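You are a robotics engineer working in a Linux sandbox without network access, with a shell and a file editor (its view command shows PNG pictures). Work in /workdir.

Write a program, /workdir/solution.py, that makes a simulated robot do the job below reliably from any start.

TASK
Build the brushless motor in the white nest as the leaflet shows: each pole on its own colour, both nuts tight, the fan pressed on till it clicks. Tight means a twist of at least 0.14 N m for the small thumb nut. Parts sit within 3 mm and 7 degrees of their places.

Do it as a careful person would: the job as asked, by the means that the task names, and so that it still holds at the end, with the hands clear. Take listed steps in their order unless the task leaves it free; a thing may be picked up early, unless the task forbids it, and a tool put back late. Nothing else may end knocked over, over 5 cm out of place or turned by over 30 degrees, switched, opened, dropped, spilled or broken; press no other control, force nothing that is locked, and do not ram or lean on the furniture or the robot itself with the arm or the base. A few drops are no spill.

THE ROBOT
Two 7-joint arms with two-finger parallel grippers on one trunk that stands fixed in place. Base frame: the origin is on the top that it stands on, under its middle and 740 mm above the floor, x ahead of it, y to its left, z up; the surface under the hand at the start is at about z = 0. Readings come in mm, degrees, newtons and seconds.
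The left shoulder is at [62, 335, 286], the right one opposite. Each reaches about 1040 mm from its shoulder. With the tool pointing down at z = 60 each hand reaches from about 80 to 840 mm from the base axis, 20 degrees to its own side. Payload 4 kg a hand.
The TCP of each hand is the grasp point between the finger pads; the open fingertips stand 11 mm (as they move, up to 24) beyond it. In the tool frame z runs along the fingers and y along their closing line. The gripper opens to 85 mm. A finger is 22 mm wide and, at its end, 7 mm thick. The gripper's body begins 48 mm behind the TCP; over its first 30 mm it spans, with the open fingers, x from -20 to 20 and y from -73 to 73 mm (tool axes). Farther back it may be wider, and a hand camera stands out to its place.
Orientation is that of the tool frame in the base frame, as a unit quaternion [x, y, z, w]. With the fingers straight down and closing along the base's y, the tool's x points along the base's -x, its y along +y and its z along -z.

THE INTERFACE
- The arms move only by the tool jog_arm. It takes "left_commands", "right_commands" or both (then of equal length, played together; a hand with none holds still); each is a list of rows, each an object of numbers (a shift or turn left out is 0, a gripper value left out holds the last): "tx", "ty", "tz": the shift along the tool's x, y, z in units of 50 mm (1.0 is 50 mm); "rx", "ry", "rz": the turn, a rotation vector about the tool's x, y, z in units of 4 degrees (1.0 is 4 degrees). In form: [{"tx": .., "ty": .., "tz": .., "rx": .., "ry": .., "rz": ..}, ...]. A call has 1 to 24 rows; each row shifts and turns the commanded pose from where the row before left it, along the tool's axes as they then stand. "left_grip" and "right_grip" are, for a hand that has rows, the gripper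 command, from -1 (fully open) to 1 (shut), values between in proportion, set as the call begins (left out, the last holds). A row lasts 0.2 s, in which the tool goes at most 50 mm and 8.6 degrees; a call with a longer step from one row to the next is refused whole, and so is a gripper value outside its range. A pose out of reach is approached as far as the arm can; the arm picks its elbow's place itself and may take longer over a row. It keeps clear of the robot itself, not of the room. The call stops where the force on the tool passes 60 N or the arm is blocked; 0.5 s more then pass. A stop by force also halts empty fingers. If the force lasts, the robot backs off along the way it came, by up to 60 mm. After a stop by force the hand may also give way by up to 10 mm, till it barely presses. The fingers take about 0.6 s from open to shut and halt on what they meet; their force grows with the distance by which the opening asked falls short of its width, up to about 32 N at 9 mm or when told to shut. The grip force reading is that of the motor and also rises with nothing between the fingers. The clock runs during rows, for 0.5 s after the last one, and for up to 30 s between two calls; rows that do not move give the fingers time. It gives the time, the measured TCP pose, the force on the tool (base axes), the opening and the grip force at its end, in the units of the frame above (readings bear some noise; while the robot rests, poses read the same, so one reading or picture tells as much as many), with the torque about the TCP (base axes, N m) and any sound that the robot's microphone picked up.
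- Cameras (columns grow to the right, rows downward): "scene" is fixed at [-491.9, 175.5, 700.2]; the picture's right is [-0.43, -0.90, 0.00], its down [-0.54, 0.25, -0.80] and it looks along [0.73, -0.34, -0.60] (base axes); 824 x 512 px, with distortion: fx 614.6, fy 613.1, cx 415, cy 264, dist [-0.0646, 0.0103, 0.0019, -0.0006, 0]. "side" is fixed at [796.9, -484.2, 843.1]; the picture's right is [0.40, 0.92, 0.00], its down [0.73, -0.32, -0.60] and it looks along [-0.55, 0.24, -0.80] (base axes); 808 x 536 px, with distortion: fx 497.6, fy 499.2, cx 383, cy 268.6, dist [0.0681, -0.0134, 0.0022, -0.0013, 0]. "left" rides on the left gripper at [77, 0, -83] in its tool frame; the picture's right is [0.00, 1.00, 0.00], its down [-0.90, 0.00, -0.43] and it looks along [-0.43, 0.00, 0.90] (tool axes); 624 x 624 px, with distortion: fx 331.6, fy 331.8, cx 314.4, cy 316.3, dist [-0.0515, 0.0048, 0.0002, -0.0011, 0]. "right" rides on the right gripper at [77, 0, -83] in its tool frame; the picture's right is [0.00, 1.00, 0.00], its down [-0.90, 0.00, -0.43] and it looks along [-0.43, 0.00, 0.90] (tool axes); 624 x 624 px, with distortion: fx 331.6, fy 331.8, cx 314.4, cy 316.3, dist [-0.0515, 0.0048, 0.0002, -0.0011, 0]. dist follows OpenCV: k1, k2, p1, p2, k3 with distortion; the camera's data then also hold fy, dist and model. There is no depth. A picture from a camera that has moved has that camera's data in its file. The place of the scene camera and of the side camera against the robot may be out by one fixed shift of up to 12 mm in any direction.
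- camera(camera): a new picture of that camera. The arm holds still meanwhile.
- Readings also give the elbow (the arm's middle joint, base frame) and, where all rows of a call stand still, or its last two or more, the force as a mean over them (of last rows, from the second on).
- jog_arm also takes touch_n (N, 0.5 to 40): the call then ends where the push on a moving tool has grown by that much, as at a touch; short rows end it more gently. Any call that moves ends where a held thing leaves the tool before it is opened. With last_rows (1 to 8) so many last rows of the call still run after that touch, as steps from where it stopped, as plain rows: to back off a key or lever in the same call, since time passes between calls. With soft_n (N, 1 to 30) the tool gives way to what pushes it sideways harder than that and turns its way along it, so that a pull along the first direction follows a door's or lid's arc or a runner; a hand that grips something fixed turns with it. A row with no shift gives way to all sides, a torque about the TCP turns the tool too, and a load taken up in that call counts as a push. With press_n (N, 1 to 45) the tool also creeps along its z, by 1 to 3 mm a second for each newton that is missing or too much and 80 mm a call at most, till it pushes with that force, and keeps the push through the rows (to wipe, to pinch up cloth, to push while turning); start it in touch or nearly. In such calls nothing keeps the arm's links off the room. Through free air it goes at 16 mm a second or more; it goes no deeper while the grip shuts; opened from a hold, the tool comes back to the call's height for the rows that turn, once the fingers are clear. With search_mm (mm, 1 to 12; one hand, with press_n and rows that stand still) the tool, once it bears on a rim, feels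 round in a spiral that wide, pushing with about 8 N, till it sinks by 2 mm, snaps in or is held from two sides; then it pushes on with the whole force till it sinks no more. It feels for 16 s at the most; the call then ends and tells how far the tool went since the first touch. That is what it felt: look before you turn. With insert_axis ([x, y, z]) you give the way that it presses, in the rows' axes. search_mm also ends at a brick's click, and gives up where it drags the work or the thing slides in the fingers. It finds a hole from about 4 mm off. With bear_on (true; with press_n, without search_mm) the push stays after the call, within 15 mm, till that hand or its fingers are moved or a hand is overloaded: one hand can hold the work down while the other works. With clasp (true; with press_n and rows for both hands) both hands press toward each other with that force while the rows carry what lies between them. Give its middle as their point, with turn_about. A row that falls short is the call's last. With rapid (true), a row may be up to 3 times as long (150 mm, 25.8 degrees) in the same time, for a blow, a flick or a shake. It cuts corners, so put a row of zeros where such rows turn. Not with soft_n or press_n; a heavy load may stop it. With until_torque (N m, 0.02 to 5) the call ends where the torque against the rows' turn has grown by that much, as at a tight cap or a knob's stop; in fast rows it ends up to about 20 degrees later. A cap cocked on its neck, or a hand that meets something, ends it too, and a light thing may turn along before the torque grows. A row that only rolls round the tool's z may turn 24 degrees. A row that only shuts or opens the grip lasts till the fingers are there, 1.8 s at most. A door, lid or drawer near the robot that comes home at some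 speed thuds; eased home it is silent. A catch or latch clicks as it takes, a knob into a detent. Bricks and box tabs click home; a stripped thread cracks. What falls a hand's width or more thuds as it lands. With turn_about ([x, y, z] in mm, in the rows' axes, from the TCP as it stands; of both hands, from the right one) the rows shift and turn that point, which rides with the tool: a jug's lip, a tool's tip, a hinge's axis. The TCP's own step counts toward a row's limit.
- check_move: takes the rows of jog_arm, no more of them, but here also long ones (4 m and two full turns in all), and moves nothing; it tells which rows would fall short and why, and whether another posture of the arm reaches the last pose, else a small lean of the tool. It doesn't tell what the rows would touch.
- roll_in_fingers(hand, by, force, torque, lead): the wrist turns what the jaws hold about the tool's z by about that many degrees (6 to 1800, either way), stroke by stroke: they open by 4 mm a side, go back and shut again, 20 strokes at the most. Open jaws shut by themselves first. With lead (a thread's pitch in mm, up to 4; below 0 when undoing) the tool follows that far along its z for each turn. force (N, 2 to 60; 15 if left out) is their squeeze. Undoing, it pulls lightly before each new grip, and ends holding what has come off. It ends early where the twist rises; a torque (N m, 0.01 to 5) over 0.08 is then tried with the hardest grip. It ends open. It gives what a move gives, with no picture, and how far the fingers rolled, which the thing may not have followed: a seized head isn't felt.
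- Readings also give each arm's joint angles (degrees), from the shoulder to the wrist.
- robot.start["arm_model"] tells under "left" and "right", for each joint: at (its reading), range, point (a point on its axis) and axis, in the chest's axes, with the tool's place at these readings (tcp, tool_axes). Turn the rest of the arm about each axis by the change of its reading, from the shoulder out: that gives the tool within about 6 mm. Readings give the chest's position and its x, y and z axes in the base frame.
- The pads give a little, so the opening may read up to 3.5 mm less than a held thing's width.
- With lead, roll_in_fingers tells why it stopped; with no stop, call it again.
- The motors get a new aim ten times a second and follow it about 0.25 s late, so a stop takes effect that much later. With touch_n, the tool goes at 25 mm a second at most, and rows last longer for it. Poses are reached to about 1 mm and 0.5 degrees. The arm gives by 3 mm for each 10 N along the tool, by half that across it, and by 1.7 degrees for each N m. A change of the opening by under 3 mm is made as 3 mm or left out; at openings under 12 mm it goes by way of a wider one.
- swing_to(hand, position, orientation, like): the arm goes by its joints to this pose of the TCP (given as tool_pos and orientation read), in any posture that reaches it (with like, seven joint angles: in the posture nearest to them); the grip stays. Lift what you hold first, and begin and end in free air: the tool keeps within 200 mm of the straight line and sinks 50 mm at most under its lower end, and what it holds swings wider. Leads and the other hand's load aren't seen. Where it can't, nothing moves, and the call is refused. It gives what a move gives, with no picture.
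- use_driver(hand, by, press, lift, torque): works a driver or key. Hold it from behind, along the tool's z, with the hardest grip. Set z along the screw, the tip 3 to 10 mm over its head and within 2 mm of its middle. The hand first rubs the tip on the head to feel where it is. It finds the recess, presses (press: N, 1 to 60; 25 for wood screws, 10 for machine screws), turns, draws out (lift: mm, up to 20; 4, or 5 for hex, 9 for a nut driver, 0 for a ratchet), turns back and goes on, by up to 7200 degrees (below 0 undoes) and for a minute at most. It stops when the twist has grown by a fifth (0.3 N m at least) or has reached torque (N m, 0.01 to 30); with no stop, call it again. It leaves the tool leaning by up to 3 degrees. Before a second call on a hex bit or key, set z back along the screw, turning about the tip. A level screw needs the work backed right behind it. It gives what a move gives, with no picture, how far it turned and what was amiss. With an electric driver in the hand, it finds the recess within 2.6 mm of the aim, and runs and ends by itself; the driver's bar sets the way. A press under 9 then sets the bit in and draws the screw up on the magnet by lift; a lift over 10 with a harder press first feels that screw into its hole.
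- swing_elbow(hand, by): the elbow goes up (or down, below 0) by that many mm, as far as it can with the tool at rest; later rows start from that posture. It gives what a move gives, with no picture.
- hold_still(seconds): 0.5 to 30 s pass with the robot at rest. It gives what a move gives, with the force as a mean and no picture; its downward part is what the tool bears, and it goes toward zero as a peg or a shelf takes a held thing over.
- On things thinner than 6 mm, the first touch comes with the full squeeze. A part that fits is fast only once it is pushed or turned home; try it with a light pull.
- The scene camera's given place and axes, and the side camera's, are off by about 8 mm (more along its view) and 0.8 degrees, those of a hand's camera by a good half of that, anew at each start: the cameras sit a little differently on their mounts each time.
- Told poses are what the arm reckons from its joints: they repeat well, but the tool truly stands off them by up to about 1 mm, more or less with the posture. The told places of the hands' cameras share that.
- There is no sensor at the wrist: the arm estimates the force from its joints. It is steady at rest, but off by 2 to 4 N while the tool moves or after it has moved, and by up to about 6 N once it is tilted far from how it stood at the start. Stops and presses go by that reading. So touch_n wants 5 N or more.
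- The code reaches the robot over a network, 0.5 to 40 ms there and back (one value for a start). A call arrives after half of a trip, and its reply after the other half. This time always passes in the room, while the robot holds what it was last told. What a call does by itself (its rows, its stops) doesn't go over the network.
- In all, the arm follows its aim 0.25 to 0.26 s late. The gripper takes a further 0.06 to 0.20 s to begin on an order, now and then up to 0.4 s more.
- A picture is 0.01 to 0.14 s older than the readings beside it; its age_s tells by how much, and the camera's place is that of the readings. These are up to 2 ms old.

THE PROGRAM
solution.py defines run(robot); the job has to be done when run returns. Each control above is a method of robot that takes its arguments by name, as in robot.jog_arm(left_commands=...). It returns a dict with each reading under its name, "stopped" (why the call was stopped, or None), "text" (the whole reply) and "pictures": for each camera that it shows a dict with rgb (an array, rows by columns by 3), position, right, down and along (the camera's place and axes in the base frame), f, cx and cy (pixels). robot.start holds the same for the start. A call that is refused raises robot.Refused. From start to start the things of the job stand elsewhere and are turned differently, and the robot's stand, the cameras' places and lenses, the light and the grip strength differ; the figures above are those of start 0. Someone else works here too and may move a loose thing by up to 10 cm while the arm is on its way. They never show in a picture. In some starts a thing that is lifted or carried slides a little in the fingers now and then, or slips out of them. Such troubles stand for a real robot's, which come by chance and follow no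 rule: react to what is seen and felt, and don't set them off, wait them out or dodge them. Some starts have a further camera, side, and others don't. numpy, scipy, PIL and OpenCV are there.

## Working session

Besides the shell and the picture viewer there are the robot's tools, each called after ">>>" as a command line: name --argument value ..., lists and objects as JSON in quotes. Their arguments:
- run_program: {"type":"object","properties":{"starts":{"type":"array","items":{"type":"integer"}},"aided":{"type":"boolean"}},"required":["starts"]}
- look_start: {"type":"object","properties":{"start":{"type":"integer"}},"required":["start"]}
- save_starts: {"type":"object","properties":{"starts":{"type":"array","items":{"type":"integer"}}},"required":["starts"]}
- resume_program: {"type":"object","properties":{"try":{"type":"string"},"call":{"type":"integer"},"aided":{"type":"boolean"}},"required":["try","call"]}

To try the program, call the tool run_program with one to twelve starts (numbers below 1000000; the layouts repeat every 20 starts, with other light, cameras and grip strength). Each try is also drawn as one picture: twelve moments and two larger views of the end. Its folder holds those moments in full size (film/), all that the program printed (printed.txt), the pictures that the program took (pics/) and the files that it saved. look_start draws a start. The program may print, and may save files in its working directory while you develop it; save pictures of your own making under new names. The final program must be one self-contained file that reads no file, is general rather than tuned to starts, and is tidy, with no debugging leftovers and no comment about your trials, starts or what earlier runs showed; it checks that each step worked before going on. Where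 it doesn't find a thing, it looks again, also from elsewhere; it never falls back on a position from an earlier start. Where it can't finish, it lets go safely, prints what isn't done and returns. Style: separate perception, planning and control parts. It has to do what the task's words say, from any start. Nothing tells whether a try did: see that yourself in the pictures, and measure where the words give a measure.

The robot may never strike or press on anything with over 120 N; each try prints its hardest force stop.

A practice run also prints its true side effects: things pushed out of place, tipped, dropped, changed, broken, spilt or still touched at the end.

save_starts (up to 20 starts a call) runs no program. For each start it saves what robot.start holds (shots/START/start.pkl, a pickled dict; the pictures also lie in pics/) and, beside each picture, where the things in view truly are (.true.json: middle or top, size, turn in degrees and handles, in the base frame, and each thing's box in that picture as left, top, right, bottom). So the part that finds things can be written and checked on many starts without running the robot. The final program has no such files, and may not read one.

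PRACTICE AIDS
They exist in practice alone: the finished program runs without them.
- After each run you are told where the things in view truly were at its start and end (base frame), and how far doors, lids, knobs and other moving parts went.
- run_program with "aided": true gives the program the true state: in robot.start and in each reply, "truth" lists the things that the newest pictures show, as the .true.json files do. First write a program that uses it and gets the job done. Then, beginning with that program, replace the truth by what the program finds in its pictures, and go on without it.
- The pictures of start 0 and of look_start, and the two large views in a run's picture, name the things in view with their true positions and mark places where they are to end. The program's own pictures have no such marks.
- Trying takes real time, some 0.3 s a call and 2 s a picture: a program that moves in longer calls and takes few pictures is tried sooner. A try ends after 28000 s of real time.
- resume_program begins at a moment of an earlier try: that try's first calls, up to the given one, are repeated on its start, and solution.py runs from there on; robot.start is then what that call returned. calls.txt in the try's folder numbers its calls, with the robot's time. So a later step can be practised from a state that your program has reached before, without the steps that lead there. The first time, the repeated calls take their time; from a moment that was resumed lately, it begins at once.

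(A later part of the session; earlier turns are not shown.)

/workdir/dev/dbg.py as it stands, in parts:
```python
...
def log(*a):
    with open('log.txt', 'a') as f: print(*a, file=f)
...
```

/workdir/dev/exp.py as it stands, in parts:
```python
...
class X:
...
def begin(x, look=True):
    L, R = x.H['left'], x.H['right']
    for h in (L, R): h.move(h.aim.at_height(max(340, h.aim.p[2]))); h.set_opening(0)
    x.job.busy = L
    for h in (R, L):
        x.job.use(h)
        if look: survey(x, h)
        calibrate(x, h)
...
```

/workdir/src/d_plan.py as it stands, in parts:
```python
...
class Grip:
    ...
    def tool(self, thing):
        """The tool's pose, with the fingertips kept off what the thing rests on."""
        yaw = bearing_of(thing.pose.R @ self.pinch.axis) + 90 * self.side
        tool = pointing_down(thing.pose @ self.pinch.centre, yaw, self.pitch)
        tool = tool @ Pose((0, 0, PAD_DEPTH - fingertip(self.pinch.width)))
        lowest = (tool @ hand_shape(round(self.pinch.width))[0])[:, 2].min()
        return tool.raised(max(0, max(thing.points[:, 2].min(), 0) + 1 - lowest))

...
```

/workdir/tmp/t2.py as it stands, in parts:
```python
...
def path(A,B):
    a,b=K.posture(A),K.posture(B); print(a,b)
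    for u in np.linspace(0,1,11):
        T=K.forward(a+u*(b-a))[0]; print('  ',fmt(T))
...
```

```bash
cd /workdir && cat src/d_plan.py
```

```text
# ======================================================================================
# Planning: postures, clear ways, grips and free places
# ======================================================================================

class Kinematics:
    """One arm's joints, from the model that the robot tells at the start."""

    def __init__(self, start, side):
        model = start["arm_model"][side]
        chest = Pose(start["chest position"], squared_up(np.array(start["chest axes"]).T))
        self.sign = 1 if side == "left" else -1
        self.at = np.array(model["at"])
        self.limits = np.array(model["range"]) + vec(4, 4, 4, 10, 4, 4, 8)[:, None] * (1, -1)
        self.limits[3, 1] += 6
        self.points = chest @ model["point"]
        self.axes = np.array(model["axis"]) @ chest.R.T
        self.axes /= norm(self.axes)[:, None]
        self.tool = chest @ Pose(model["tcp"], squared_up(np.array(model["tool_axes"]).T))
        self.shoulder = vec(*self.points[0, :2], self.points[1, 2])
        self.lengths = norm(np.diff([*self.points[1::2], self.tool.p], axis=0))

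    def forward(self, joints):
        """The tool pose, and a point on each joint's axis with that axis."""
        link, points, axes = Pose(), [], []
        for point, axis, turn in zip(self.points, self.axes, joints - self.at):
            points.append(link @ point)
            axes.append(link.R @ axis)
            link = link @ Pose().turned(rot(*(axis * turn)), point)
        return link @ self.tool, np.array(points), np.array(axes)

    def posture(self, tool):
        """Joint angles with the elbow on top and off all limits, or None where there are none."""
        upper, fore, hand = self.lengths
        wrist = tool.p - hand * tool.R[:, 2] - self.shoulder
        span = norm(wrist)
        if not upper - fore < span < upper + fore:
            return None
        lift = np.arccos((upper ** 2 + span ** 2 - fore ** 2) / (2 * upper * span))
        bend = np.arccos((span ** 2 - upper ** 2 - fore ** 2) / (2 * upper * fore))
        joints = np.degrees(vec(-self.sign * np.arctan2(wrist[1], wrist[0]), np.arccos(wrist[2] / span) - lift,
                                0, bend, 0, 0, 0))
        straight, _, axes = self.forward(joints)
        lean = np.cross(straight.R[:, 2], tool.R[:, 2])
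        joints[4] = wrap(np.degrees(np.arctan2(lean @ np.cross(axes[4], axes[5]), lean @ axes[5])), 180)
        straight, _, axes = self.forward(joints)
        joints[5] = np.degrees(np.arctan2(lean @ axes[5], straight.R[:, 2] @ tool.R[:, 2]))
        bent, _, axes = self.forward(joints)
        joints[6] = rotvec(tool.R @ bent.R.T) @ axes[6]
        return self.posture_near(tool, joints, vec(1, 1, 0.05, 1, 1, 1, 1))

    def posture_near(self, tool, joints, mobility=np.ones(7)):
        """The posture for a pose that the arm comes to from the given one."""
        for _ in range(15):
            now, points, axes = self.forward(joints)
            error = np.r_[tool.p - now.p, 300 * np.radians(rotvec(tool.R @ now.R.T))]
            if norm(error) < 1:
                joints = wrap(joints)
                return joints if np.all((self.limits[:, 0] < joints) & (joints < self.limits[:, 1])) else None
            slope = np.r_[np.cross(axes, now.p - points).T, 300 * axes.T] * mobility
            change = mobility * np.degrees(slope.T @ np.linalg.solve(slope @ slope.T + 25 * np.eye(6), error))
            joints = joints + change * min(1, 25 / np.abs(change).max())
        return None

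    def strain(self, joints):
        """A cost for postures near the limits, where the arm moves less truly."""
        return max(0, joints[3] - 132) + 0.3 * max(0, 35 - joints[3]) + 0.3 * max(0, abs(joints[6]) - 150)


HAND_BODY = np.concatenate([
    loft((-48, -20, 20, -30, 30), (-70, -32, 32, -42, 42), (-100, -38, 38, -42, 42), step=10),
    loft((-83, 58, 98, -16, 16), (-116, 38, 98, -16, 16), step=10),
    loft((-135, 30, 80, -48, 48), (-172, 30, 80, -48, 48), step=12),
    *(circle(46, z, n=20) for z in range(-110, -300, -15))])
ARM_RADIUS = 52.0


@functools.cache
def hand_shape(opening):
    """Points on the fingers and on the rest of the hand, in the tool frame."""
    tip, half = fingertip(opening), opening / 2
    pad = loft((tip, -6, 6, half, half + 7), (tip - 1.5, -9.6, 9.6, half, half + 7),
               (tip - 5, -11, 11, half, half + 7), (tip - 38, -11, 11, half, half + 7), step=6)
    bone = loft((tip - 6, -7.5, 7.5, half + 7, half + 13.5), (tip - 38, -7.5, 7.5, half + 7, half + 13.5))
    wide = 68 + opening / 11
    links = loft((tip - 39, -16, 16, half + 2, half + 33), (tip - 52, -20, 20, half, half + 40),
                 (-62, -20, 20, 10, wide), (-90, -20, 20, 10, wide - 8))
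    finger = np.r_[pad, bone]
    return np.r_[finger, finger * (1, -1, 1)], np.r_[links, links * (1, -1, 1), HAND_BODY]


class Sweeper:
    """Tells how near an arm, its hand and the load in it come to the obstacles."""

    def __init__(self, arm, obstacles, opening, load=np.zeros((0, 3))):
        self.arm, self.obstacles = arm, obstacles
        self.shape = np.concatenate([*hand_shape(round(opening)), load])
        self.centres = np.array([b.pose @ (0, 0, (b.z0 + b.z1) / 2) for b in obstacles])
        self.sizes = np.array([np.hypot(norm(b.half) + b.radius, (b.z1 - b.z0) / 2) for b in obstacles])

    def gap(self, points, radius=0.0):
        """The least distance of balls round these points from the obstacles, up to 60 mm."""
        outside = np.maximum(np.maximum(points.min(0) - self.centres, self.centres - points.max(0)), 0)
        near = np.nonzero(norm(outside) - self.sizes - radius < 60)[0]
        return min([60.0, *(self.obstacles[k].distance(points).min() - radius for k in near)])

    def at_pose(self, tool):
        return self.gap(tool @ self.shape)

    def at_posture(self, joints):
        tool, points, _ = self.arm.forward(joints)
        links = np.r_[np.linspace(points[2], points[3], 5), np.linspace(points[3], points[5], 9)]
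        hand = tool @ self.shape
        return min(self.gap(hand), self.gap(links, ARM_RADIUS), hand[:, 2].min())

    def along_line(self, start, end):
        count = int(norm(end.p - start.p) / 12) + 2
        return min(self.at_pose(Pose(p, start.R)) for p in np.linspace(start.p, end.p, count))

    def swing_is_clear(self, start, end):
        """Whether a move by the joints keeps its distance, as far as its ends let it."""
        margin = np.clip(min(self.at_posture(start), self.at_posture(end)) - 4, 6, 24)
        count = int(np.max(np.abs(end - start) * (1, 1, 1, 0.7, 0.4, 0.5, 0.2)) / 2.5) + 2
        shares = sorted(np.linspace(0, 1, count), key=lambda share: abs(share - 0.5))
        return all(self.at_posture(start + share * (end - start)) >= margin for share in shares)


def swing_time(start, end):
    return 1.5 + np.abs(end - start).max() / 20


def split_swing(arm, start, goal, end):
    """Cuts a swing into legs so nearly straight that the robot takes them by the joints alone."""
    for count in itertools.count(1):
        postures = np.linspace(start, end, 2 * count + 1)
        poses = [arm.forward(joints)[0] for joints in postures]
        places = np.array([pose.p for pose in poses])
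        bulges = places[1::2] - (places[:-2:2] + places[2::2]) / 2
        if norm(bulges).max() < 120 and bulges[:, 2].min() > -25:
            return [*zip(poses[2:-1:2], postures[2:-1:2]), (goal, end)]


def plan_way(sweeper, here, joints, goal):
    """The quickest clear way to a pose, as legs (pose, posture); straight legs have no posture."""
    arm = sweeper.arm
    last = arm.posture(goal)
    if last is None or sweeper.at_pose(goal) < 1.5:
        return None

    def stops_over(pose, solve):
        margin = min(sweeper.at_pose(pose) - 1, 6)
        for rise in (30, 60, 100, 150, 220):
            posture = solve(pose.raised(rise))
            if posture is None or sweeper.along_line(pose, pose.raised(rise)) < margin:
                return
            yield pose.raised(rise), posture, 1 + rise / 100

    starts = [(here, joints, 0.0), *stops_over(here, lambda pose: arm.posture_near(pose, joints))]
    ends = [(goal, last, 0.0), *stops_over(goal, arm.posture)]
    vias = []
    for pose, radius, z in itertools.product((here, goal), (170, 260, 400), (260, 380)):
        azimuth = bearing_of(pose.p - arm.shoulder)
        via = pointing_down(arm.shoulder + radius * heading(azimuth), pose.yaw).at_height(z)
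        posture = arm.posture(via)
        if posture is not None and sweeper.at_posture(posture) > 24:
            vias.append((via, posture, None))
    stops = starts + vias + ends
    queue = [(stop[2], (k,)) for k, stop in enumerate(starts)]
    heapq.heapify(queue)
    reached = set()
    while queue:
        time, way = heapq.heappop(queue)
        posture = stops[way[-1]][1]
        if way[-1] in reached or (len(way) > 1 and not sweeper.swing_is_clear(stops[way[-2]][1], posture)):
            continue
        reached.add(way[-1])
        if way[-1] >= len(starts) + len(vias):
            legs = [(stops[way[0]][0], None)] * (way[0] > 0) + [stops[k][:2] for k in way[1:]]
            return legs + [(goal, None)] * (legs[-1][0] is not goal)
        for k in range(len(starts), len(stops)):
            heapq.heappush(queue, (time + swing_time(posture, stops[k][1]) + (stops[k][2] or 0), (*way, k)))
    return None


PAD_DEPTH = 6.0             # from a fingertip to the point of the pad that a pinch names
PITCHES = (0, 10, -10, 20, -20, 30, -30, 40, 50, 60)


class Grip:
    """One way to take a thing: a pinch, the side the camera is on, and the tool's pitch."""

    def __init__(self, pinch, side, pitch):
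        self.pinch, self.side, self.pitch = pinch, side, pitch
        self.opening = min(pinch.width + 16, 85)

    def tool(self, thing):
        """The tool's pose, with the fingertips kept off what the thing rests on."""
        yaw = bearing_of(thing.pose.R @ self.pinch.axis) + 90 * self.side
        tool = pointing_down(thing.pose @ self.pinch.centre, yaw, self.pitch)
        tool = tool @ Pose((0, 0, PAD_DEPTH - fingertip(self.pinch.width)))
        lowest = (tool @ hand_shape(round(self.pinch.width))[0])[:, 2].min()
        return tool.raised(max(0, max(thing.points[:, 2].min(), 0) + 1 - lowest))

    def approach(self, thing):
        """The pose from which the hand looks at the thing and then goes straight to it."""
        tool = self.tool(thing)
        return tool @ Pose((0, 0, (tool.inv @ thing.points)[:, 2].min() - fingertip(self.opening) - 35))


def grips_on(thing, pinches, pitches):
    return [Grip(pinch, side, pitch) for pinch in pinches if abs((thing.pose.R @ pinch.axis)[2]) < 0.62
            for side in (1, -1) for pitch in pitches]


def grip_cost(scene, arm, thing, grip):
    """How awkward a grip is, with the posture for it; None where it cannot be done."""
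    tool, approach = grip.tool(thing), grip.approach(thing)
    postures = [arm.posture(pose) for pose in (tool, approach, tool.raised(30))]
    if any(posture is None or abs(posture[6] - postures[0][6]) > 40 for posture in postures):
        return None
    fingers, body = (tool @ points for points in hand_shape(round(grip.opening)))
    if min(distance_to(thing.blocks, body).min(), body[:, 2].min() - 2) < 3:
        return None
    obstacles = scene.obstacles(arm, without=[thing])
    sweeper = Sweeper(arm, obstacles, grip.opening)
    loaded = Sweeper(arm, obstacles, grip.pinch.width)
    gap = min(sweeper.along_line(tool, approach), sweeper.at_posture(postures[1]),
              loaded.along_line(tool, tool.raised(30)))
    if gap < 1.5:
        return None
    sight = np.linspace(approach @ CAMERA_PLACE, thing.middle, 25)[:-3]
    low = fingers[fingers[:, 2] < 10]
    return (sum(map(arm.strain, postures[:2])) + abs(grip.pitch) / 5 + 2 * max(0, 10 - gap)
            + 0.7 * max(0, 12 - sweeper.gap(sight)) + (25 * (1 - scene.is_bare(low).mean()) if len(low) else 0)), postures[1]


class Seat:
    """Where a part ends, in the nest's frame; coming down, it may first touch `entry` above that."""

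    def __init__(self, kind, p, entry, yaw=0.0):
        self.kind, self.pose, self.entry = kind, upright(p, yaw), entry

    def poses(self, nest):
        return [nest @ self.pose @ upright((0, 0, 0), yaw) for yaw in range(0, 360, self.kind.period)]


def pole_seat(colour, angle, entry):
    return Seat(POLES[colour], POLE_RADIUS * heading(angle) + 40 * UP, entry, angle)


SEATS = [Seat(FRONT_FLANGE, (0, 0, NEST_TOP), 6),
         pole_seat("yellow", 90, 6), pole_seat("red", 210, 6), pole_seat("blue", 330, 6),
         pole_seat("red", 30, 36), pole_seat("blue", 150, 36), pole_seat("yellow", 270, 36),
         Seat(ROTOR, (0, 0, 14), 62), Seat(RING, (0, 0, 72), 42), Seat(HOUSING, (0, 0, 40), 44),
         Seat(BEARING, (0, 0, 86.5), 27.5), Seat(REAR_FLANGE, (0, 0, 89), 25),
         Seat(NUT, (STUD_X, 0, 98), 7), Seat(NUT, (-STUD_X, 0, 98), 7), Seat(FAN, (0, 0, 104), 10)]


def hover_pose(scene, held, pose):
    """The tool pose from which a held part goes straight down to `pose`."""
    points = pose @ held.kind.points
    top = max([0.0, *(block.points[:, 2].max() for block in scene.obstacles()
                      if block.z1 < 150 and block.distance((points * (1, 1, 0) + block.points[-1] * UP)).min() < 25)])
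    return (pose @ held.pose.inv).raised(max(top - points[:, 2].min(), 0) + 15)


def put_cost(scene, arm, held, pose, opening):
    """How awkward it is to bring a held part to a pose, with the posture above it; or None."""
    tool, hover = pose @ held.pose.inv, hover_pose(scene, held, pose)
    postures = [arm.posture(tool), arm.posture(hover)]
    if any(posture is None for posture in postures) or abs(postures[0][6] - postures[1][6]) > 40:
        return None
    sweeper = Sweeper(arm, scene.obstacles(arm, without=scene.built if held.kind in (*POLES.values(), BEARING) else ()), opening)
    gap = min(sweeper.along_line(tool, hover), sweeper.at_posture(postures[1]))
    if gap < 0.5:
        return None
    return sum(map(arm.strain, postures)) + 2 * max(0, 6 - gap), postures[1]


def plan_fitting(scene, hands, seat, changes):
    """The cheapest (cost, hand, thing, grip, pose) to bring a standing part straight to its seat."""
    plans = []
    for hand in hands:
        ends = {}
        for thing in scene.loose:
            if thing.kind is not seat.kind or not thing.stands:
                continue
            for grip in grips_on(thing, thing.kind.holds, (0,)):
                taking = grip_cost(scene, hand.arm, thing, grip)
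                if taking is None:
                    continue
                held = Thing(thing.kind, grip.tool(thing).inv @ thing.pose)
                for pose in seat.poses(scene.nest):
                    yaw = round((pose @ held.pose.inv).yaw - scene.nest.yaw) % 360
                    if yaw not in ends:
                        ends[yaw] = put_cost(scene, hand.arm, held, pose, grip.pinch.width + 6)
                    if ends[yaw] is not None:
                        time = swing_time(hand.joints, taking[1]) + 2 * swing_time(taking[1], ends[yaw][1])
                        plans.append((taking[0] + ends[yaw][0] + time / 3 + changes[hand], hand, thing, grip, pose))
    return min(plans, key=lambda plan: plan[0], default=None)
```

```bash
cd /workdir && cat src/e_control.py src/f_job.py dev/exp.py dev/dbg.py dev/build.py solution.py tmp/tr.py tmp/t5.py
```

```text
# ======================================================================================
# Control: one hand's moves
# ======================================================================================

class Trouble(Exception):
    """A step did not go as planned; the job looks again and goes on from what it finds."""


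class Dropped(Trouble):
    """The held part left the fingers."""


class Hand:
    """Moves one arm and its gripper, and keeps its latest readings."""

    def __init__(self, robot, side):
        self.robot, self.side = robot, side
        self.arm = Kinematics(robot.start, side)
        self.mount = Mount(self.arm.tool.inv @ camera_pose(robot.start["pictures"][side]))
        self.load = None            # the held thing, with its pose in the tool frame
        self.aim = None
        self.read(robot.start)

    def read(self, reply):
        self.reply = reply
        self.pose = Pose(reply[self.side + "_tool_pos"],
                         Rotation.from_quat(reply[self.side + "_orientation"]).as_matrix())
        self.force = np.array(reply[self.side + "_wrist_force"], float)
        self.opening = float(reply[self.side + "_gripper_width"])
        self.joints = np.array(reply[self.side + "_joint angles"], float)
        if reply["stopped"] or self.aim is None or norm(self.aim.p - self.pose.p) > 2:
            self.aim = self.pose
        if self.load is not None and (self.opening < 2.5 or "left the tool" in str(reply["stopped"])):
            raise Dropped(f"the {self.load.kind.name} slipped out of the fingers")
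        return not reply["stopped"]

    def look(self):
        return View(self.robot.camera(camera=self.side)["pictures"][self.side], self.mount, self.pose, self.opening)

    def swing(self, goal, joints):
        reply = self.robot.swing_to(hand=self.side, position=goal.p.tolist(), like=joints.tolist(),
                                    orientation=Rotation.from_matrix(goal.R).as_quat().tolist())
        self.aim = goal
        return self.read(reply)

    def jog(self, rows, grip=None, **options):
        if grip is not None:
            options[self.side + "_grip"] = grip
        return self.read(self.robot.jog_arm(**{self.side + "_commands": rows}, **options))

    def move(self, goal, step=30.0, **options):
        """Goes straight to a pose; tells whether it got there without a stop."""
        start = self.aim
        turn = rotvec(start.R.T @ goal.R)
        count = int(min(24, max(1, np.ceil(norm(goal.p - start.p) / step), np.ceil(norm(turn) / 6))))
        rows = []
        for k in range(count):
            shift = (goal.p - start.p) @ start.R @ rot(*(turn * k / count)) / count
            rows.append(dict(zip(("tx", "ty", "tz", "rx", "ry", "rz"), np.r_[shift / 50, turn / count / 4].tolist())))
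        self.aim = goal
        return self.jog(rows, **options)

    def feel_down(self, depth, force=6.0, step=1.5):
        """Goes down by at most `depth`; tells whether something was touched on the way."""
        return not self.move(self.aim.raised(-depth), step, touch_n=force)

    def home_in(self, goal):
        """Comes down on a pose in short steps, taking out what the arm is off sideways."""
        bias = np.zeros(3)
        for height in (3.0, 1.5, 0.0):
            self.move(goal.raised(height).shifted(bias))
            bias += 0.4 * (goal.p - self.pose.p) * (1, 1, 0)

    def push_to(self, goal, force):
        """Pushes straight down on a pose till it bears that force there or on the way."""
        rest = self.force[2]
        for _ in range(40):
            missing = force - (self.force[2] - rest)
            if missing < 1 or self.pose.p[2] < goal.p[2] - 3:
                break
            off = (goal.p - self.pose.p) * (1, 1, 0)
            self.move(self.aim.shifted(0.4 * off).raised(-np.clip(0.3 * missing, 1, 3.5)))

    def set_opening(self, opening):
        self.jog([{}], grip=float(np.clip(1 - opening / 42.5, -1, 1)))

    def release(self, extra):
        self.load = None
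        self.set_opening(self.opening + extra)

    def travel(self, scene, goal):
        """Goes to a pose by a way that is clear of all known things."""
        load = np.zeros((0, 3)) if self.load is None else self.load.points
        sweeper = Sweeper(self.arm, scene.obstacles(self.arm), self.opening, load)
        legs = plan_way(sweeper, self.pose, self.joints, goal)
        if legs is None:
            raise Trouble("no clear way was found")
        for pose, joints in legs:
            if joints is None:
                arrived = self.move(pose)
            else:
                arrived = all(self.swing(*leg) for leg in split_swing(self.arm, self.joints, pose, joints))
            if not arrived:
                raise Trouble("the arm was stopped on its way")


# ======================================================================================
# The job
# ======================================================================================

class Job:
    def __init__(self, robot):
        self.hands = [Hand(robot, side) for side in ("left", "right")]
        self.scene = Scene([hand.arm.shoulder for hand in self.hands])
        self.busy = None

    def post(self, hand, radius, azimuth, pitch=0.0):
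        azimuth *= hand.arm.sign
        return pointing_down(hand.arm.shoulder + radius * heading(azimuth), azimuth + 180, pitch).at_height(340)

    def park(self, hand):
        hand.travel(self.scene, self.post(hand, 280, 100))

    def use(self, hand):
        if self.busy not in (None, hand):
            self.park(self.busy)
        self.busy = hand

    def take(self, hand, thing, grip):
        self.use(hand)
        hand.set_opening(grip.opening)
        hand.travel(self.scene, grip.approach(thing))
        fit = fit_pose(thing.kind.model, thing.pose, [hand.look()], (10, 10, 0.3, 0, 0, 20), (10, 6, 4, 2.5, 2))
        if fit.score < 0.4:
            raise Trouble(f"the {thing.kind.name} is not where it was")
        thing.pose = fit.pose
        tool = grip.tool(thing)
        hand.move(grip.approach(thing))
        if not hand.move(tool.raised(3), 10, touch_n=8):
            raise Trouble("the fingers met something")
        hand.home_in(tool)
        hand.set_opening(0)
        if not -4.5 < hand.opening - grip.pinch.width < 2.5:
            raise Trouble(f"the fingers did not close on the {thing.kind.name}")
        held = hand.pose.inv @ thing.pose
        hand.load = Thing(thing.kind, held.shifted(-(held @ grip.pinch.centre) * (0, 1, 0)))
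        self.scene.loose.remove(thing)
        self.check_load(hand, hand.look())
        hand.move(hand.aim.raised(35 if thing.kind is ROTOR else 14))

    def check_load(self, hand, view):
        load = hand.load
        fit = fit_pose(load.kind.model, view.tool @ load.pose, [view], (1, 0.5, 2, 0, 0, 2), (8, 6, 4, 2.5, 2), axes=view.tool.R)
        return view.tool.inv @ fit.pose

    def locate_nest(self, view, hiders):
        hiders = [*hiders, *(solid for thing in self.scene.built for solid in thing.solids)]
        return fit_pose(nest_model(), self.scene.nest, [view], (3, 3, 0.3, 0, 0, 1), hiders=hiders)


from dbg import *
import sys, re, json, core, copyreg
sys.path.insert(0, '/workdir/tmp')
from tr import truth
from t5 import kind_of, truth_scene
def kind_named(n): return [k for k in KINDS if k.name == n][0]
copyreg.pickle(Kind, lambda k: (kind_named, (k.name,)))
def start_no(): return int(re.search(r'start(\d+)', os.getcwd()).group(1))
def load(run, name='state'): return pickle.load(open(rundir(run) + f'/{name}.pkl', 'rb'))
class Spy(Counter):
    verbose = False
    def __getattr__(s, name):
        f = Counter.__getattr__(s, name)
        def call(**k):
            r = f(**k)
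            if name != 'camera':
                side = k.get('hand') or ('left' if 'left_commands' in k else 'right')
                snd = {a: v for a, v in r.items() if not a.startswith(('left_', 'right_', 'chest', 'left joints', 'right joints', 'stopped')) and a not in ('text', 'time_s', 'truth', 'pictures')}
                opts = {a: v for a, v in k.items() if not a.endswith('commands') and a not in ('hand', 'position', 'orientation', 'like')}
                line = f"{s.n} {name} {side} {opts or ''} at {np.array(r[side + '_tool_pos'])} F {np.array(r[side + '_wrist_force'])} w {r[side + '_gripper_width']} t {r['time_s']} {(r['stopped'] or '')[:110]} {snd or ''}"
                with open('moves.txt', 'a') as o: print(line, file=o)
                if s.verbose or snd or (r['stopped'] and 'touch_n' not in k): log(line[:330])
            return r
        return call
_fit = core.fit_pose
class X:
    def __init__(s, robot, state=None, name='state'):
        s.ims = []; s.shots = []
        if state:
            st = load(state, name); s.robot = Spy(robot, st['n']); s.job = st['job']; s.S = st['S']
            s.job.__class__ = Job
            for h in s.job.hands: h.robot = s.robot
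        else:
            s.robot = Spy(robot); s.job = Job(s.robot); s.S = {}
            s.job.scene = truth_scene(truth(start_no() % 20), [h.arm for h in s.job.hands])
        s.scene = s.job.scene; s.H = {h.side: h for h in s.job.hands}; s.show = True
        look = Hand.look
        def spy_look(h):
            v = look(h); v.n = s.robot.n; v.tag = ''; v.load = h.load and Thing(h.load.kind, h.load.pose); s.shots.append(v); return v
        Hand.look = spy_look
        def spy_fit(model, pose, views, *a, **k):
            f = _fit(model, pose, views, *a, **k); v = views[-1]
            if s.show and len(views) == 1:
                name = ([q.name for q in KINDS if q.model is model] + ['model'])[0]
                log(f'   fit {v.n} {name}: moved(tool) {(f.pose.p - pose.p) @ v.tool.R} dyaw {wrap(f.pose.yaw - pose.yaw):.1f} score {f.score:.2f} len {f.length:.0f} at {f.pose.p}')
                px = np.concatenate([v.project(f.pose @ o.solid) for o in model]); c = np.concatenate([f.pose @ o.solid for o in model])
                size = int(np.clip(np.ptp(px, axis=0).max() * 1.4, 70, 330))
                s.ims.append(draw(v, [(model, f.pose)], centre=(c.min(0) + c.max(0)) / 2, size=size, sc=310 / size, label=f'{v.n} {name} {f.score:.2f}')[:309, :309])
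            return f
        core.fit_pose = s.fit = spy_fit
    def go(s, h, P): h.travel(s.scene, P)
    def snap(s, h, c, size=200, label=''):
        v = h.look(); s.ims.append(draw(v, [], centre=c, size=size, sc=310 / size, label=f'{v.n} {label}')[:309, :309]); return v
    def end(s, name='state', cols=5):
        if s.ims: save(s.ims[-20:], cols, 'dbg.png'); save(s.ims[-20:], cols)
        log('saved', name, 'call', s.robot.n)
        for h in s.H.values(): h.robot = None; h.reply = {k: v for k, v in h.reply.items() if k != 'pictures'}
        for v in s.shots: v._clear = None
        pickle.dump(dict(job=s.job, S=s.S, n=s.robot.n), open(name + '.pkl', 'wb')); pickle.dump(s.shots, open('shots.pkl', 'wb'))
        for h in s.H.values(): h.robot = s.robot
POSTS = ((260, 40), (430, 0), (420, -40), (200, -15), (190, -80))
def survey(x, h):
    for r, az in POSTS:
        x.go(h, x.job.post(h, r, az, 10)); h.look().tag = 'survey'
def calibrate(x, h):
    c = x.scene.nest.p; V = []; yaw = bearing_of(c - h.arm.shoulder) + 180
    for d, z, turn in ((0, 230, 0), (0, 130, -75), (45, 130, 0), (0, 90, 0), (-45, 130, 0), (0, 130, 75)):
        P = pointing_down(c + [0, 0, z] + d * heading(yaw + 90), yaw + turn)
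        try: x.go(h, P)
        except Trouble as e: log('skip', d, z, turn, e); continue
        V.append(h.look()); V[-1].tag = 'calib'
    f = fit_pose(nest_model(), x.scene.nest, V, reaches=(20, 14, 10, 7, 5, 3, 2, 2), mount_freedom=(9, 9, 9, .5, .5, .5))
    log(h.side, fmt(f.pose), f.score, h.mount.true.p - h.mount.told.p, rotvec(h.mount.true.R @ h.mount.told.R.T), 't', h.reply['time_s'])
    x.scene.nest = x.S.setdefault('nests', {})[h.side] = f.pose
def begin(x, look=True):
    L, R = x.H['left'], x.H['right']
    for h in (L, R): h.move(h.aim.at_height(max(340, h.aim.p[2]))); h.set_opening(0)
    x.job.busy = L
    for h in (R, L):
        x.job.use(h)
        if look: survey(x, h)
        calibrate(x, h)
def fetch(x, seat):
    J = x.job
    cost, h, thing, grip, pose = plan_fitting(x.scene, J.hands, seat, {g: 0 if g is J.busy else 8 for g in J.hands})
    log('---', seat.kind.name, h.side, round(cost, 1), thing.pose.p, 'call', x.robot.n)
    J.take(h, thing, grip); log('   width', h.opening, 'held', h.load.pose.p)
    rel = x.scene.nest.inv @ pose
    x.go(h, hover_pose(x.scene, h.load, pose))
    v = h.look(); J.check_load(h, v)
    f = J.locate_nest(v, Thing(seat.kind, v.tool @ h.load.pose).solids)
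    x.S['rel'] = rel; x.S['nest'] = f.pose if f.score > .6 and f.length > 60 else x.S['nests'][h.side]
    return h, x.S['nest'] @ rel @ h.load.pose.inv
def lower(x, h, T, frm, to=-2, off=(0, 0, 0), force=6):
    h.home_in(T.raised(frm).shifted(np.array(off))); hit = h.feel_down(frm - to, force)
    log('   lower', 'hit' if hit else 'free', 'rel', h.pose.p - T.p, 'F', h.force, x.robot.n); return h.pose.p[2] - T.p[2]
def leave(x, h, extra=6):
    th = Thing(h.load.kind, x.S['nest'] @ x.S['rel']); h.release(extra); x.scene.built.append(th)
    h.move(h.aim.at_height(max(h.aim.p[2] + 30, max(t.points[:, 2].max() for t in x.scene.built) + 45)), 15)
    x.snap(h, x.scene.nest.p + [0, 0, 65], 250, 'after'); log('   want', th.pose.p + [0, 0, th.kind.height / 2], round(th.pose.yaw), [t for t in x.robot.tr(th.kind.name.replace(' pole', '').split()[-1]) if norm(np.array(t[0][:2]) - x.scene.nest.p[:2]) < 60])
from core import *
import pickle, glob, os
np.set_printoptions(precision=2, suppress=True, linewidth=200)
def log(*a):
    with open('log.txt', 'a') as f: print(*a, file=f)
def fmt(P): return f"{P.p} yaw {wrap(P.yaw):.1f} tilt {min(P.tilt,180-P.tilt):.2f}"
def draw(v, items, centre=None, size=160, sc=3, g=0.75, label=''):
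    """items: [(model, pose)]"""
    c = items[0][1] @ [0, 0, 10] if centre is None else np.array(centre, float)
    u = np.round(v.project(c) - size // 2).astype(int)
    im = cv2.warpAffine(v.rgb, np.array([[sc, 0, -sc * u[0]], [0, sc, -sc * u[1]]], float), (int(size * sc),) * 2, flags=cv2.INTER_CUBIC)
    im = (255 * (im / 255.) ** g).astype(np.uint8)
    for model, pose in items:
        for o in model:
            P, n = o.samples(v, pose, 2.0); px = v.project(pose @ P); ok = mask_at(v.clear, px)
            for p in (px[ok] - u) * sc: cv2.circle(im, tuple(np.round(p * 16).astype(int)), 12, (255, 0, 255), -1, cv2.LINE_AA, 4)
    im = np.ascontiguousarray(im[::-1, ::-1])
    cv2.putText(im, label, (3, 14), 0, 0.5, (255, 255, 0), 1)
    return im
def tile(ims, cols):
    h = max(i.shape[0] for i in ims); w = max(i.shape[1] for i in ims)
    ims = [cv2.copyMakeBorder(i, 0, h - i.shape[0], 0, w - i.shape[1], 0) for i in ims]
    while len(ims) % cols: ims.append(np.zeros_like(ims[0]))
    return np.vstack([np.hstack(ims[i:i + cols]) for i in range(0, len(ims), cols)])
def save(ims, cols, name='/workdir/tmp/a.png'): cv2.imwrite(name, tile(list(ims), min(cols, len(ims)))[..., ::-1])
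def rundir(run): return sorted(glob.glob(f'/workdir/runs/{run}*'))[0]
class Counter:
    """wraps the robot: counts calls"""
    def __init__(s, robot, n=0): s.r, s.n, s.start, s.Refused, s.truth = robot, n, robot.start, robot.Refused, robot.start.get('truth')
    def __getattr__(s, name):
        f = getattr(s.r, name)
        def call(**k):
            s.n += 1
            r = f(**k)
            if r.get('truth'): s.truth = r['truth']
            return r
        return call
    def tr(s, name): return [(t['centre'], t['yaw'], t['tilt']) for t in s.truth if name in t['name']]
import glob, sys
src = ''.join(open(f).read() for f in sorted(glob.glob('/workdir/src/*.py')))
open('/workdir/dev/core.py', 'w').write(src.rstrip() + '\n')
if len(sys.argv) > 1 and sys.argv[1] == 'final':
    open('/workdir/solution.py', 'w').write(src.rstrip() + '\n')
import sys
sys.path.insert(0, '/workdir/dev')
from exp import *
def run(robot):
    x = X(robot, '026_start46', 'nut'); h = x.job.busy; x.show = False
    log([t for t in x.robot.truth if 'nut' in t['name']])
    x.robot.verbose = True
    r = x.robot.roll_in_fingers(hand=h.side, by=120, lead=0.8, torque=0.2); h.aim = None; h.load = None; h.read(r); h.load = Thing(NUT, Pose())
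    x.robot.verbose = False
    leave(x, h, 3)
    h, T = fetch(x, SEATS[13]); z = lower(x, h, T, 11, -8, force=8); h.load = None
    for _ in range(4):
        r = x.robot.roll_in_fingers(hand=h.side, by=1800, lead=0.8, torque=0.2); h.aim = None; h.read(r)
        if r['stopped']: break
    h.load = Thing(NUT, Pose()); leave(x, h, 3); x.end('s14'); x.show = True
    h, T = fetch(x, SEATS[14]); x.end('h14'); z = lower(x, h, T, 14, -8, force=8); x.snap(h, x.scene.nest.p + [0, 0, 105], 250, 'in')
    x.S['rel'] = x.S['rel'].raised(z); leave(x, h, 8)
    top = (x.S['nest'] @ x.S['rel']).p + [0, 0, 15]
    h.set_opening(0); P = Pose(top + [0, 0, 24], h.aim.R); h.home_in(P.raised(4)); x.robot.verbose = True
    h.feel_down(10); h.push_to(P.raised(-20), 50); x.snap(h, top, 250, 'pressed'); h.move(h.pose.raised(40)); x.snap(h, top, 250, 'end'); log(x.robot.tr('fan'))
    x.end()
import json,glob
def truth(i):
    T={}
    for f in glob.glob(f'/workdir/shots/{i}/pics/*.true.json'):
        for t in json.load(open(f))['things']:
            T[(t['name'],tuple(t['centre']))]=t
    return [T[k] for k in sorted(T)]
if __name__=='__main__':
  for i in range(20):
    print('---',i)
    s=''
    for t in truth(i):
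        ex={k:v for k,v in t.items() if k not in('name','centre','size','yaw','tilt','foot_top_z','box')}
        s+=f"{t['name'].replace(' stator','').replace('small thumb ','')} {[int(c) for c in t['centre']]} y{int(t['yaw'])}"+(f" TILT{t['tilt']} {t['size']} {t['foot_top_z']}" if t['tilt'] else '')+(str(ex) if ex else '')+'; '
    print(s)
import sys,time; sys.path.insert(0,'/workdir/dev'); sys.path.insert(0,'/workdir/tmp')
from dbg import *
from tr import truth
def kind_of(name):
    for k in KINDS:
        if k.name.split()[-1]==name.split()[-1] and (k.name.split()[0]==name.split()[0] or name.split()[-1] not in('pole','flange')): return k
def truth_scene(T, arms):
    sc=Scene([a.shoulder for a in arms])
    for t in T:
        if 'leaf' in t['name']: sc.leaflet=upright([*t['centre'][:2],0],t['yaw']+90)@Pose((-96,0,0)); continue
        k=kind_of(t['name']); R=rot(z=t['yaw'])
        if t['tilt']>20: R=R@rot(y=t['tilt'])
        h=k.points[:,2].max(); sc.loose.append(Thing(k,Pose(np.array(t['centre'])-R@[0,0,h/2],R) if t['tilt']>20 else upright([*t['centre'][:2],t['foot_top_z'][0]],t['yaw'])))
        if k is ROTOR:
            b=t['yaw']+90; sc.stand=upright([*t['centre'][:2],0]); sc.nest=upright(sc.stand.p-rot(z=b)@[95,125,0],b+90)
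    return sc
if __name__=='__main__':
  for i in range(20):
    s=pickle.load(open(f'shots/{i}/start.pkl','rb')); arms=[Kinematics(s,k) for k in('left','right')]
    sc=truth_scene(truth(i),arms); t0=time.time(); out=''
    for th in sc.loose:
        best=[]
        for arm in arms:
            c=[r[0] for g in grips_on(th,th.kind.holds,(0,)) if (r:=grip_cost(sc,arm,th,g))] if th.stands else []
            best.append(min(c) if c else None)
        if all(b is None or b>10 for b in best):
            c=[(round(r[0],1),arm.sign,g.pitch,g.pinch.width) for arm in arms for g in grips_on(th,th.kind.pinches,PITCHES) if (r:=grip_cost(sc,arm,th,g))]
            out+=f" {th.kind.name}{th.pose.p[:2].astype(int)}{'' if th.stands else ' LYING'} {[b and round(b) for b in best]} any:{[tuple(map(float,x)) for x in sorted(c)[:1]]};"
    print(i,round(time.time()-t0,1),out)
```

View /workdir/start0/pics/000_scene.png

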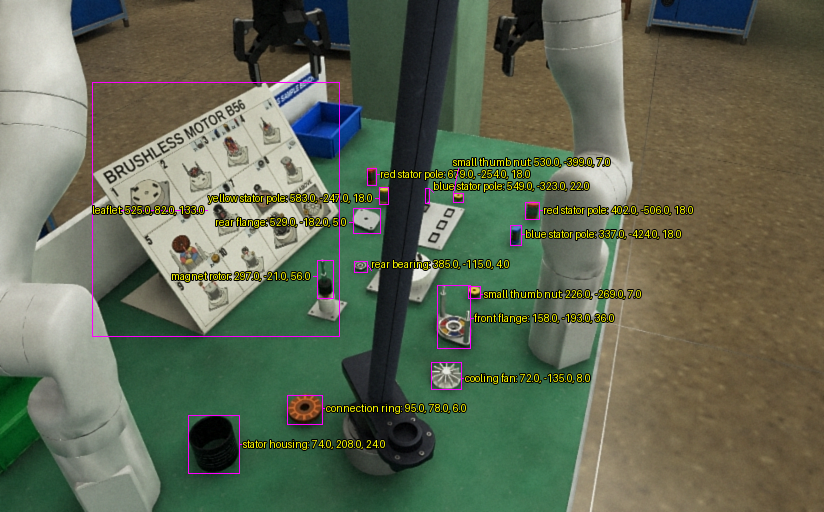

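```bash
cd /workdir
cat > solution.py <<'E'
import sys
sys.path.insert(0, '/workdir/dev')
from exp import *
def run(robot):
    x = X(robot); x.show = False
    try:
        begin(x)
    except Exception as e:
        log('EXC', repr(e))
    raw = []
    for v in x.shots:
        side = [h.side for h in x.H.values() if h.mount is v.mount][0]
        raw.append(dict(rgb=v.rgb, lens=v.lens, dist=v.dist, p=v.tool.p, R=v.tool.R, opening=v.opening, side=side, tag=v.tag))
    mounts = {h.side: (h.mount.told.p, h.mount.told.R, h.mount.true.p, h.mount.true.R) for h in x.H.values()}
    pickle.dump(dict(raw=raw, mounts=mounts, truth=x.robot.truth, nests={k: (n.p, n.R) for k, n in x.S.get('nests', {}).items()}, start=robot.start), open('raw.pkl', 'wb'))
E
python3 dev/build.py; df -h /workdir | tail -1
```

```text
/dev/vda        252G  3.0G   79G   4% /
```

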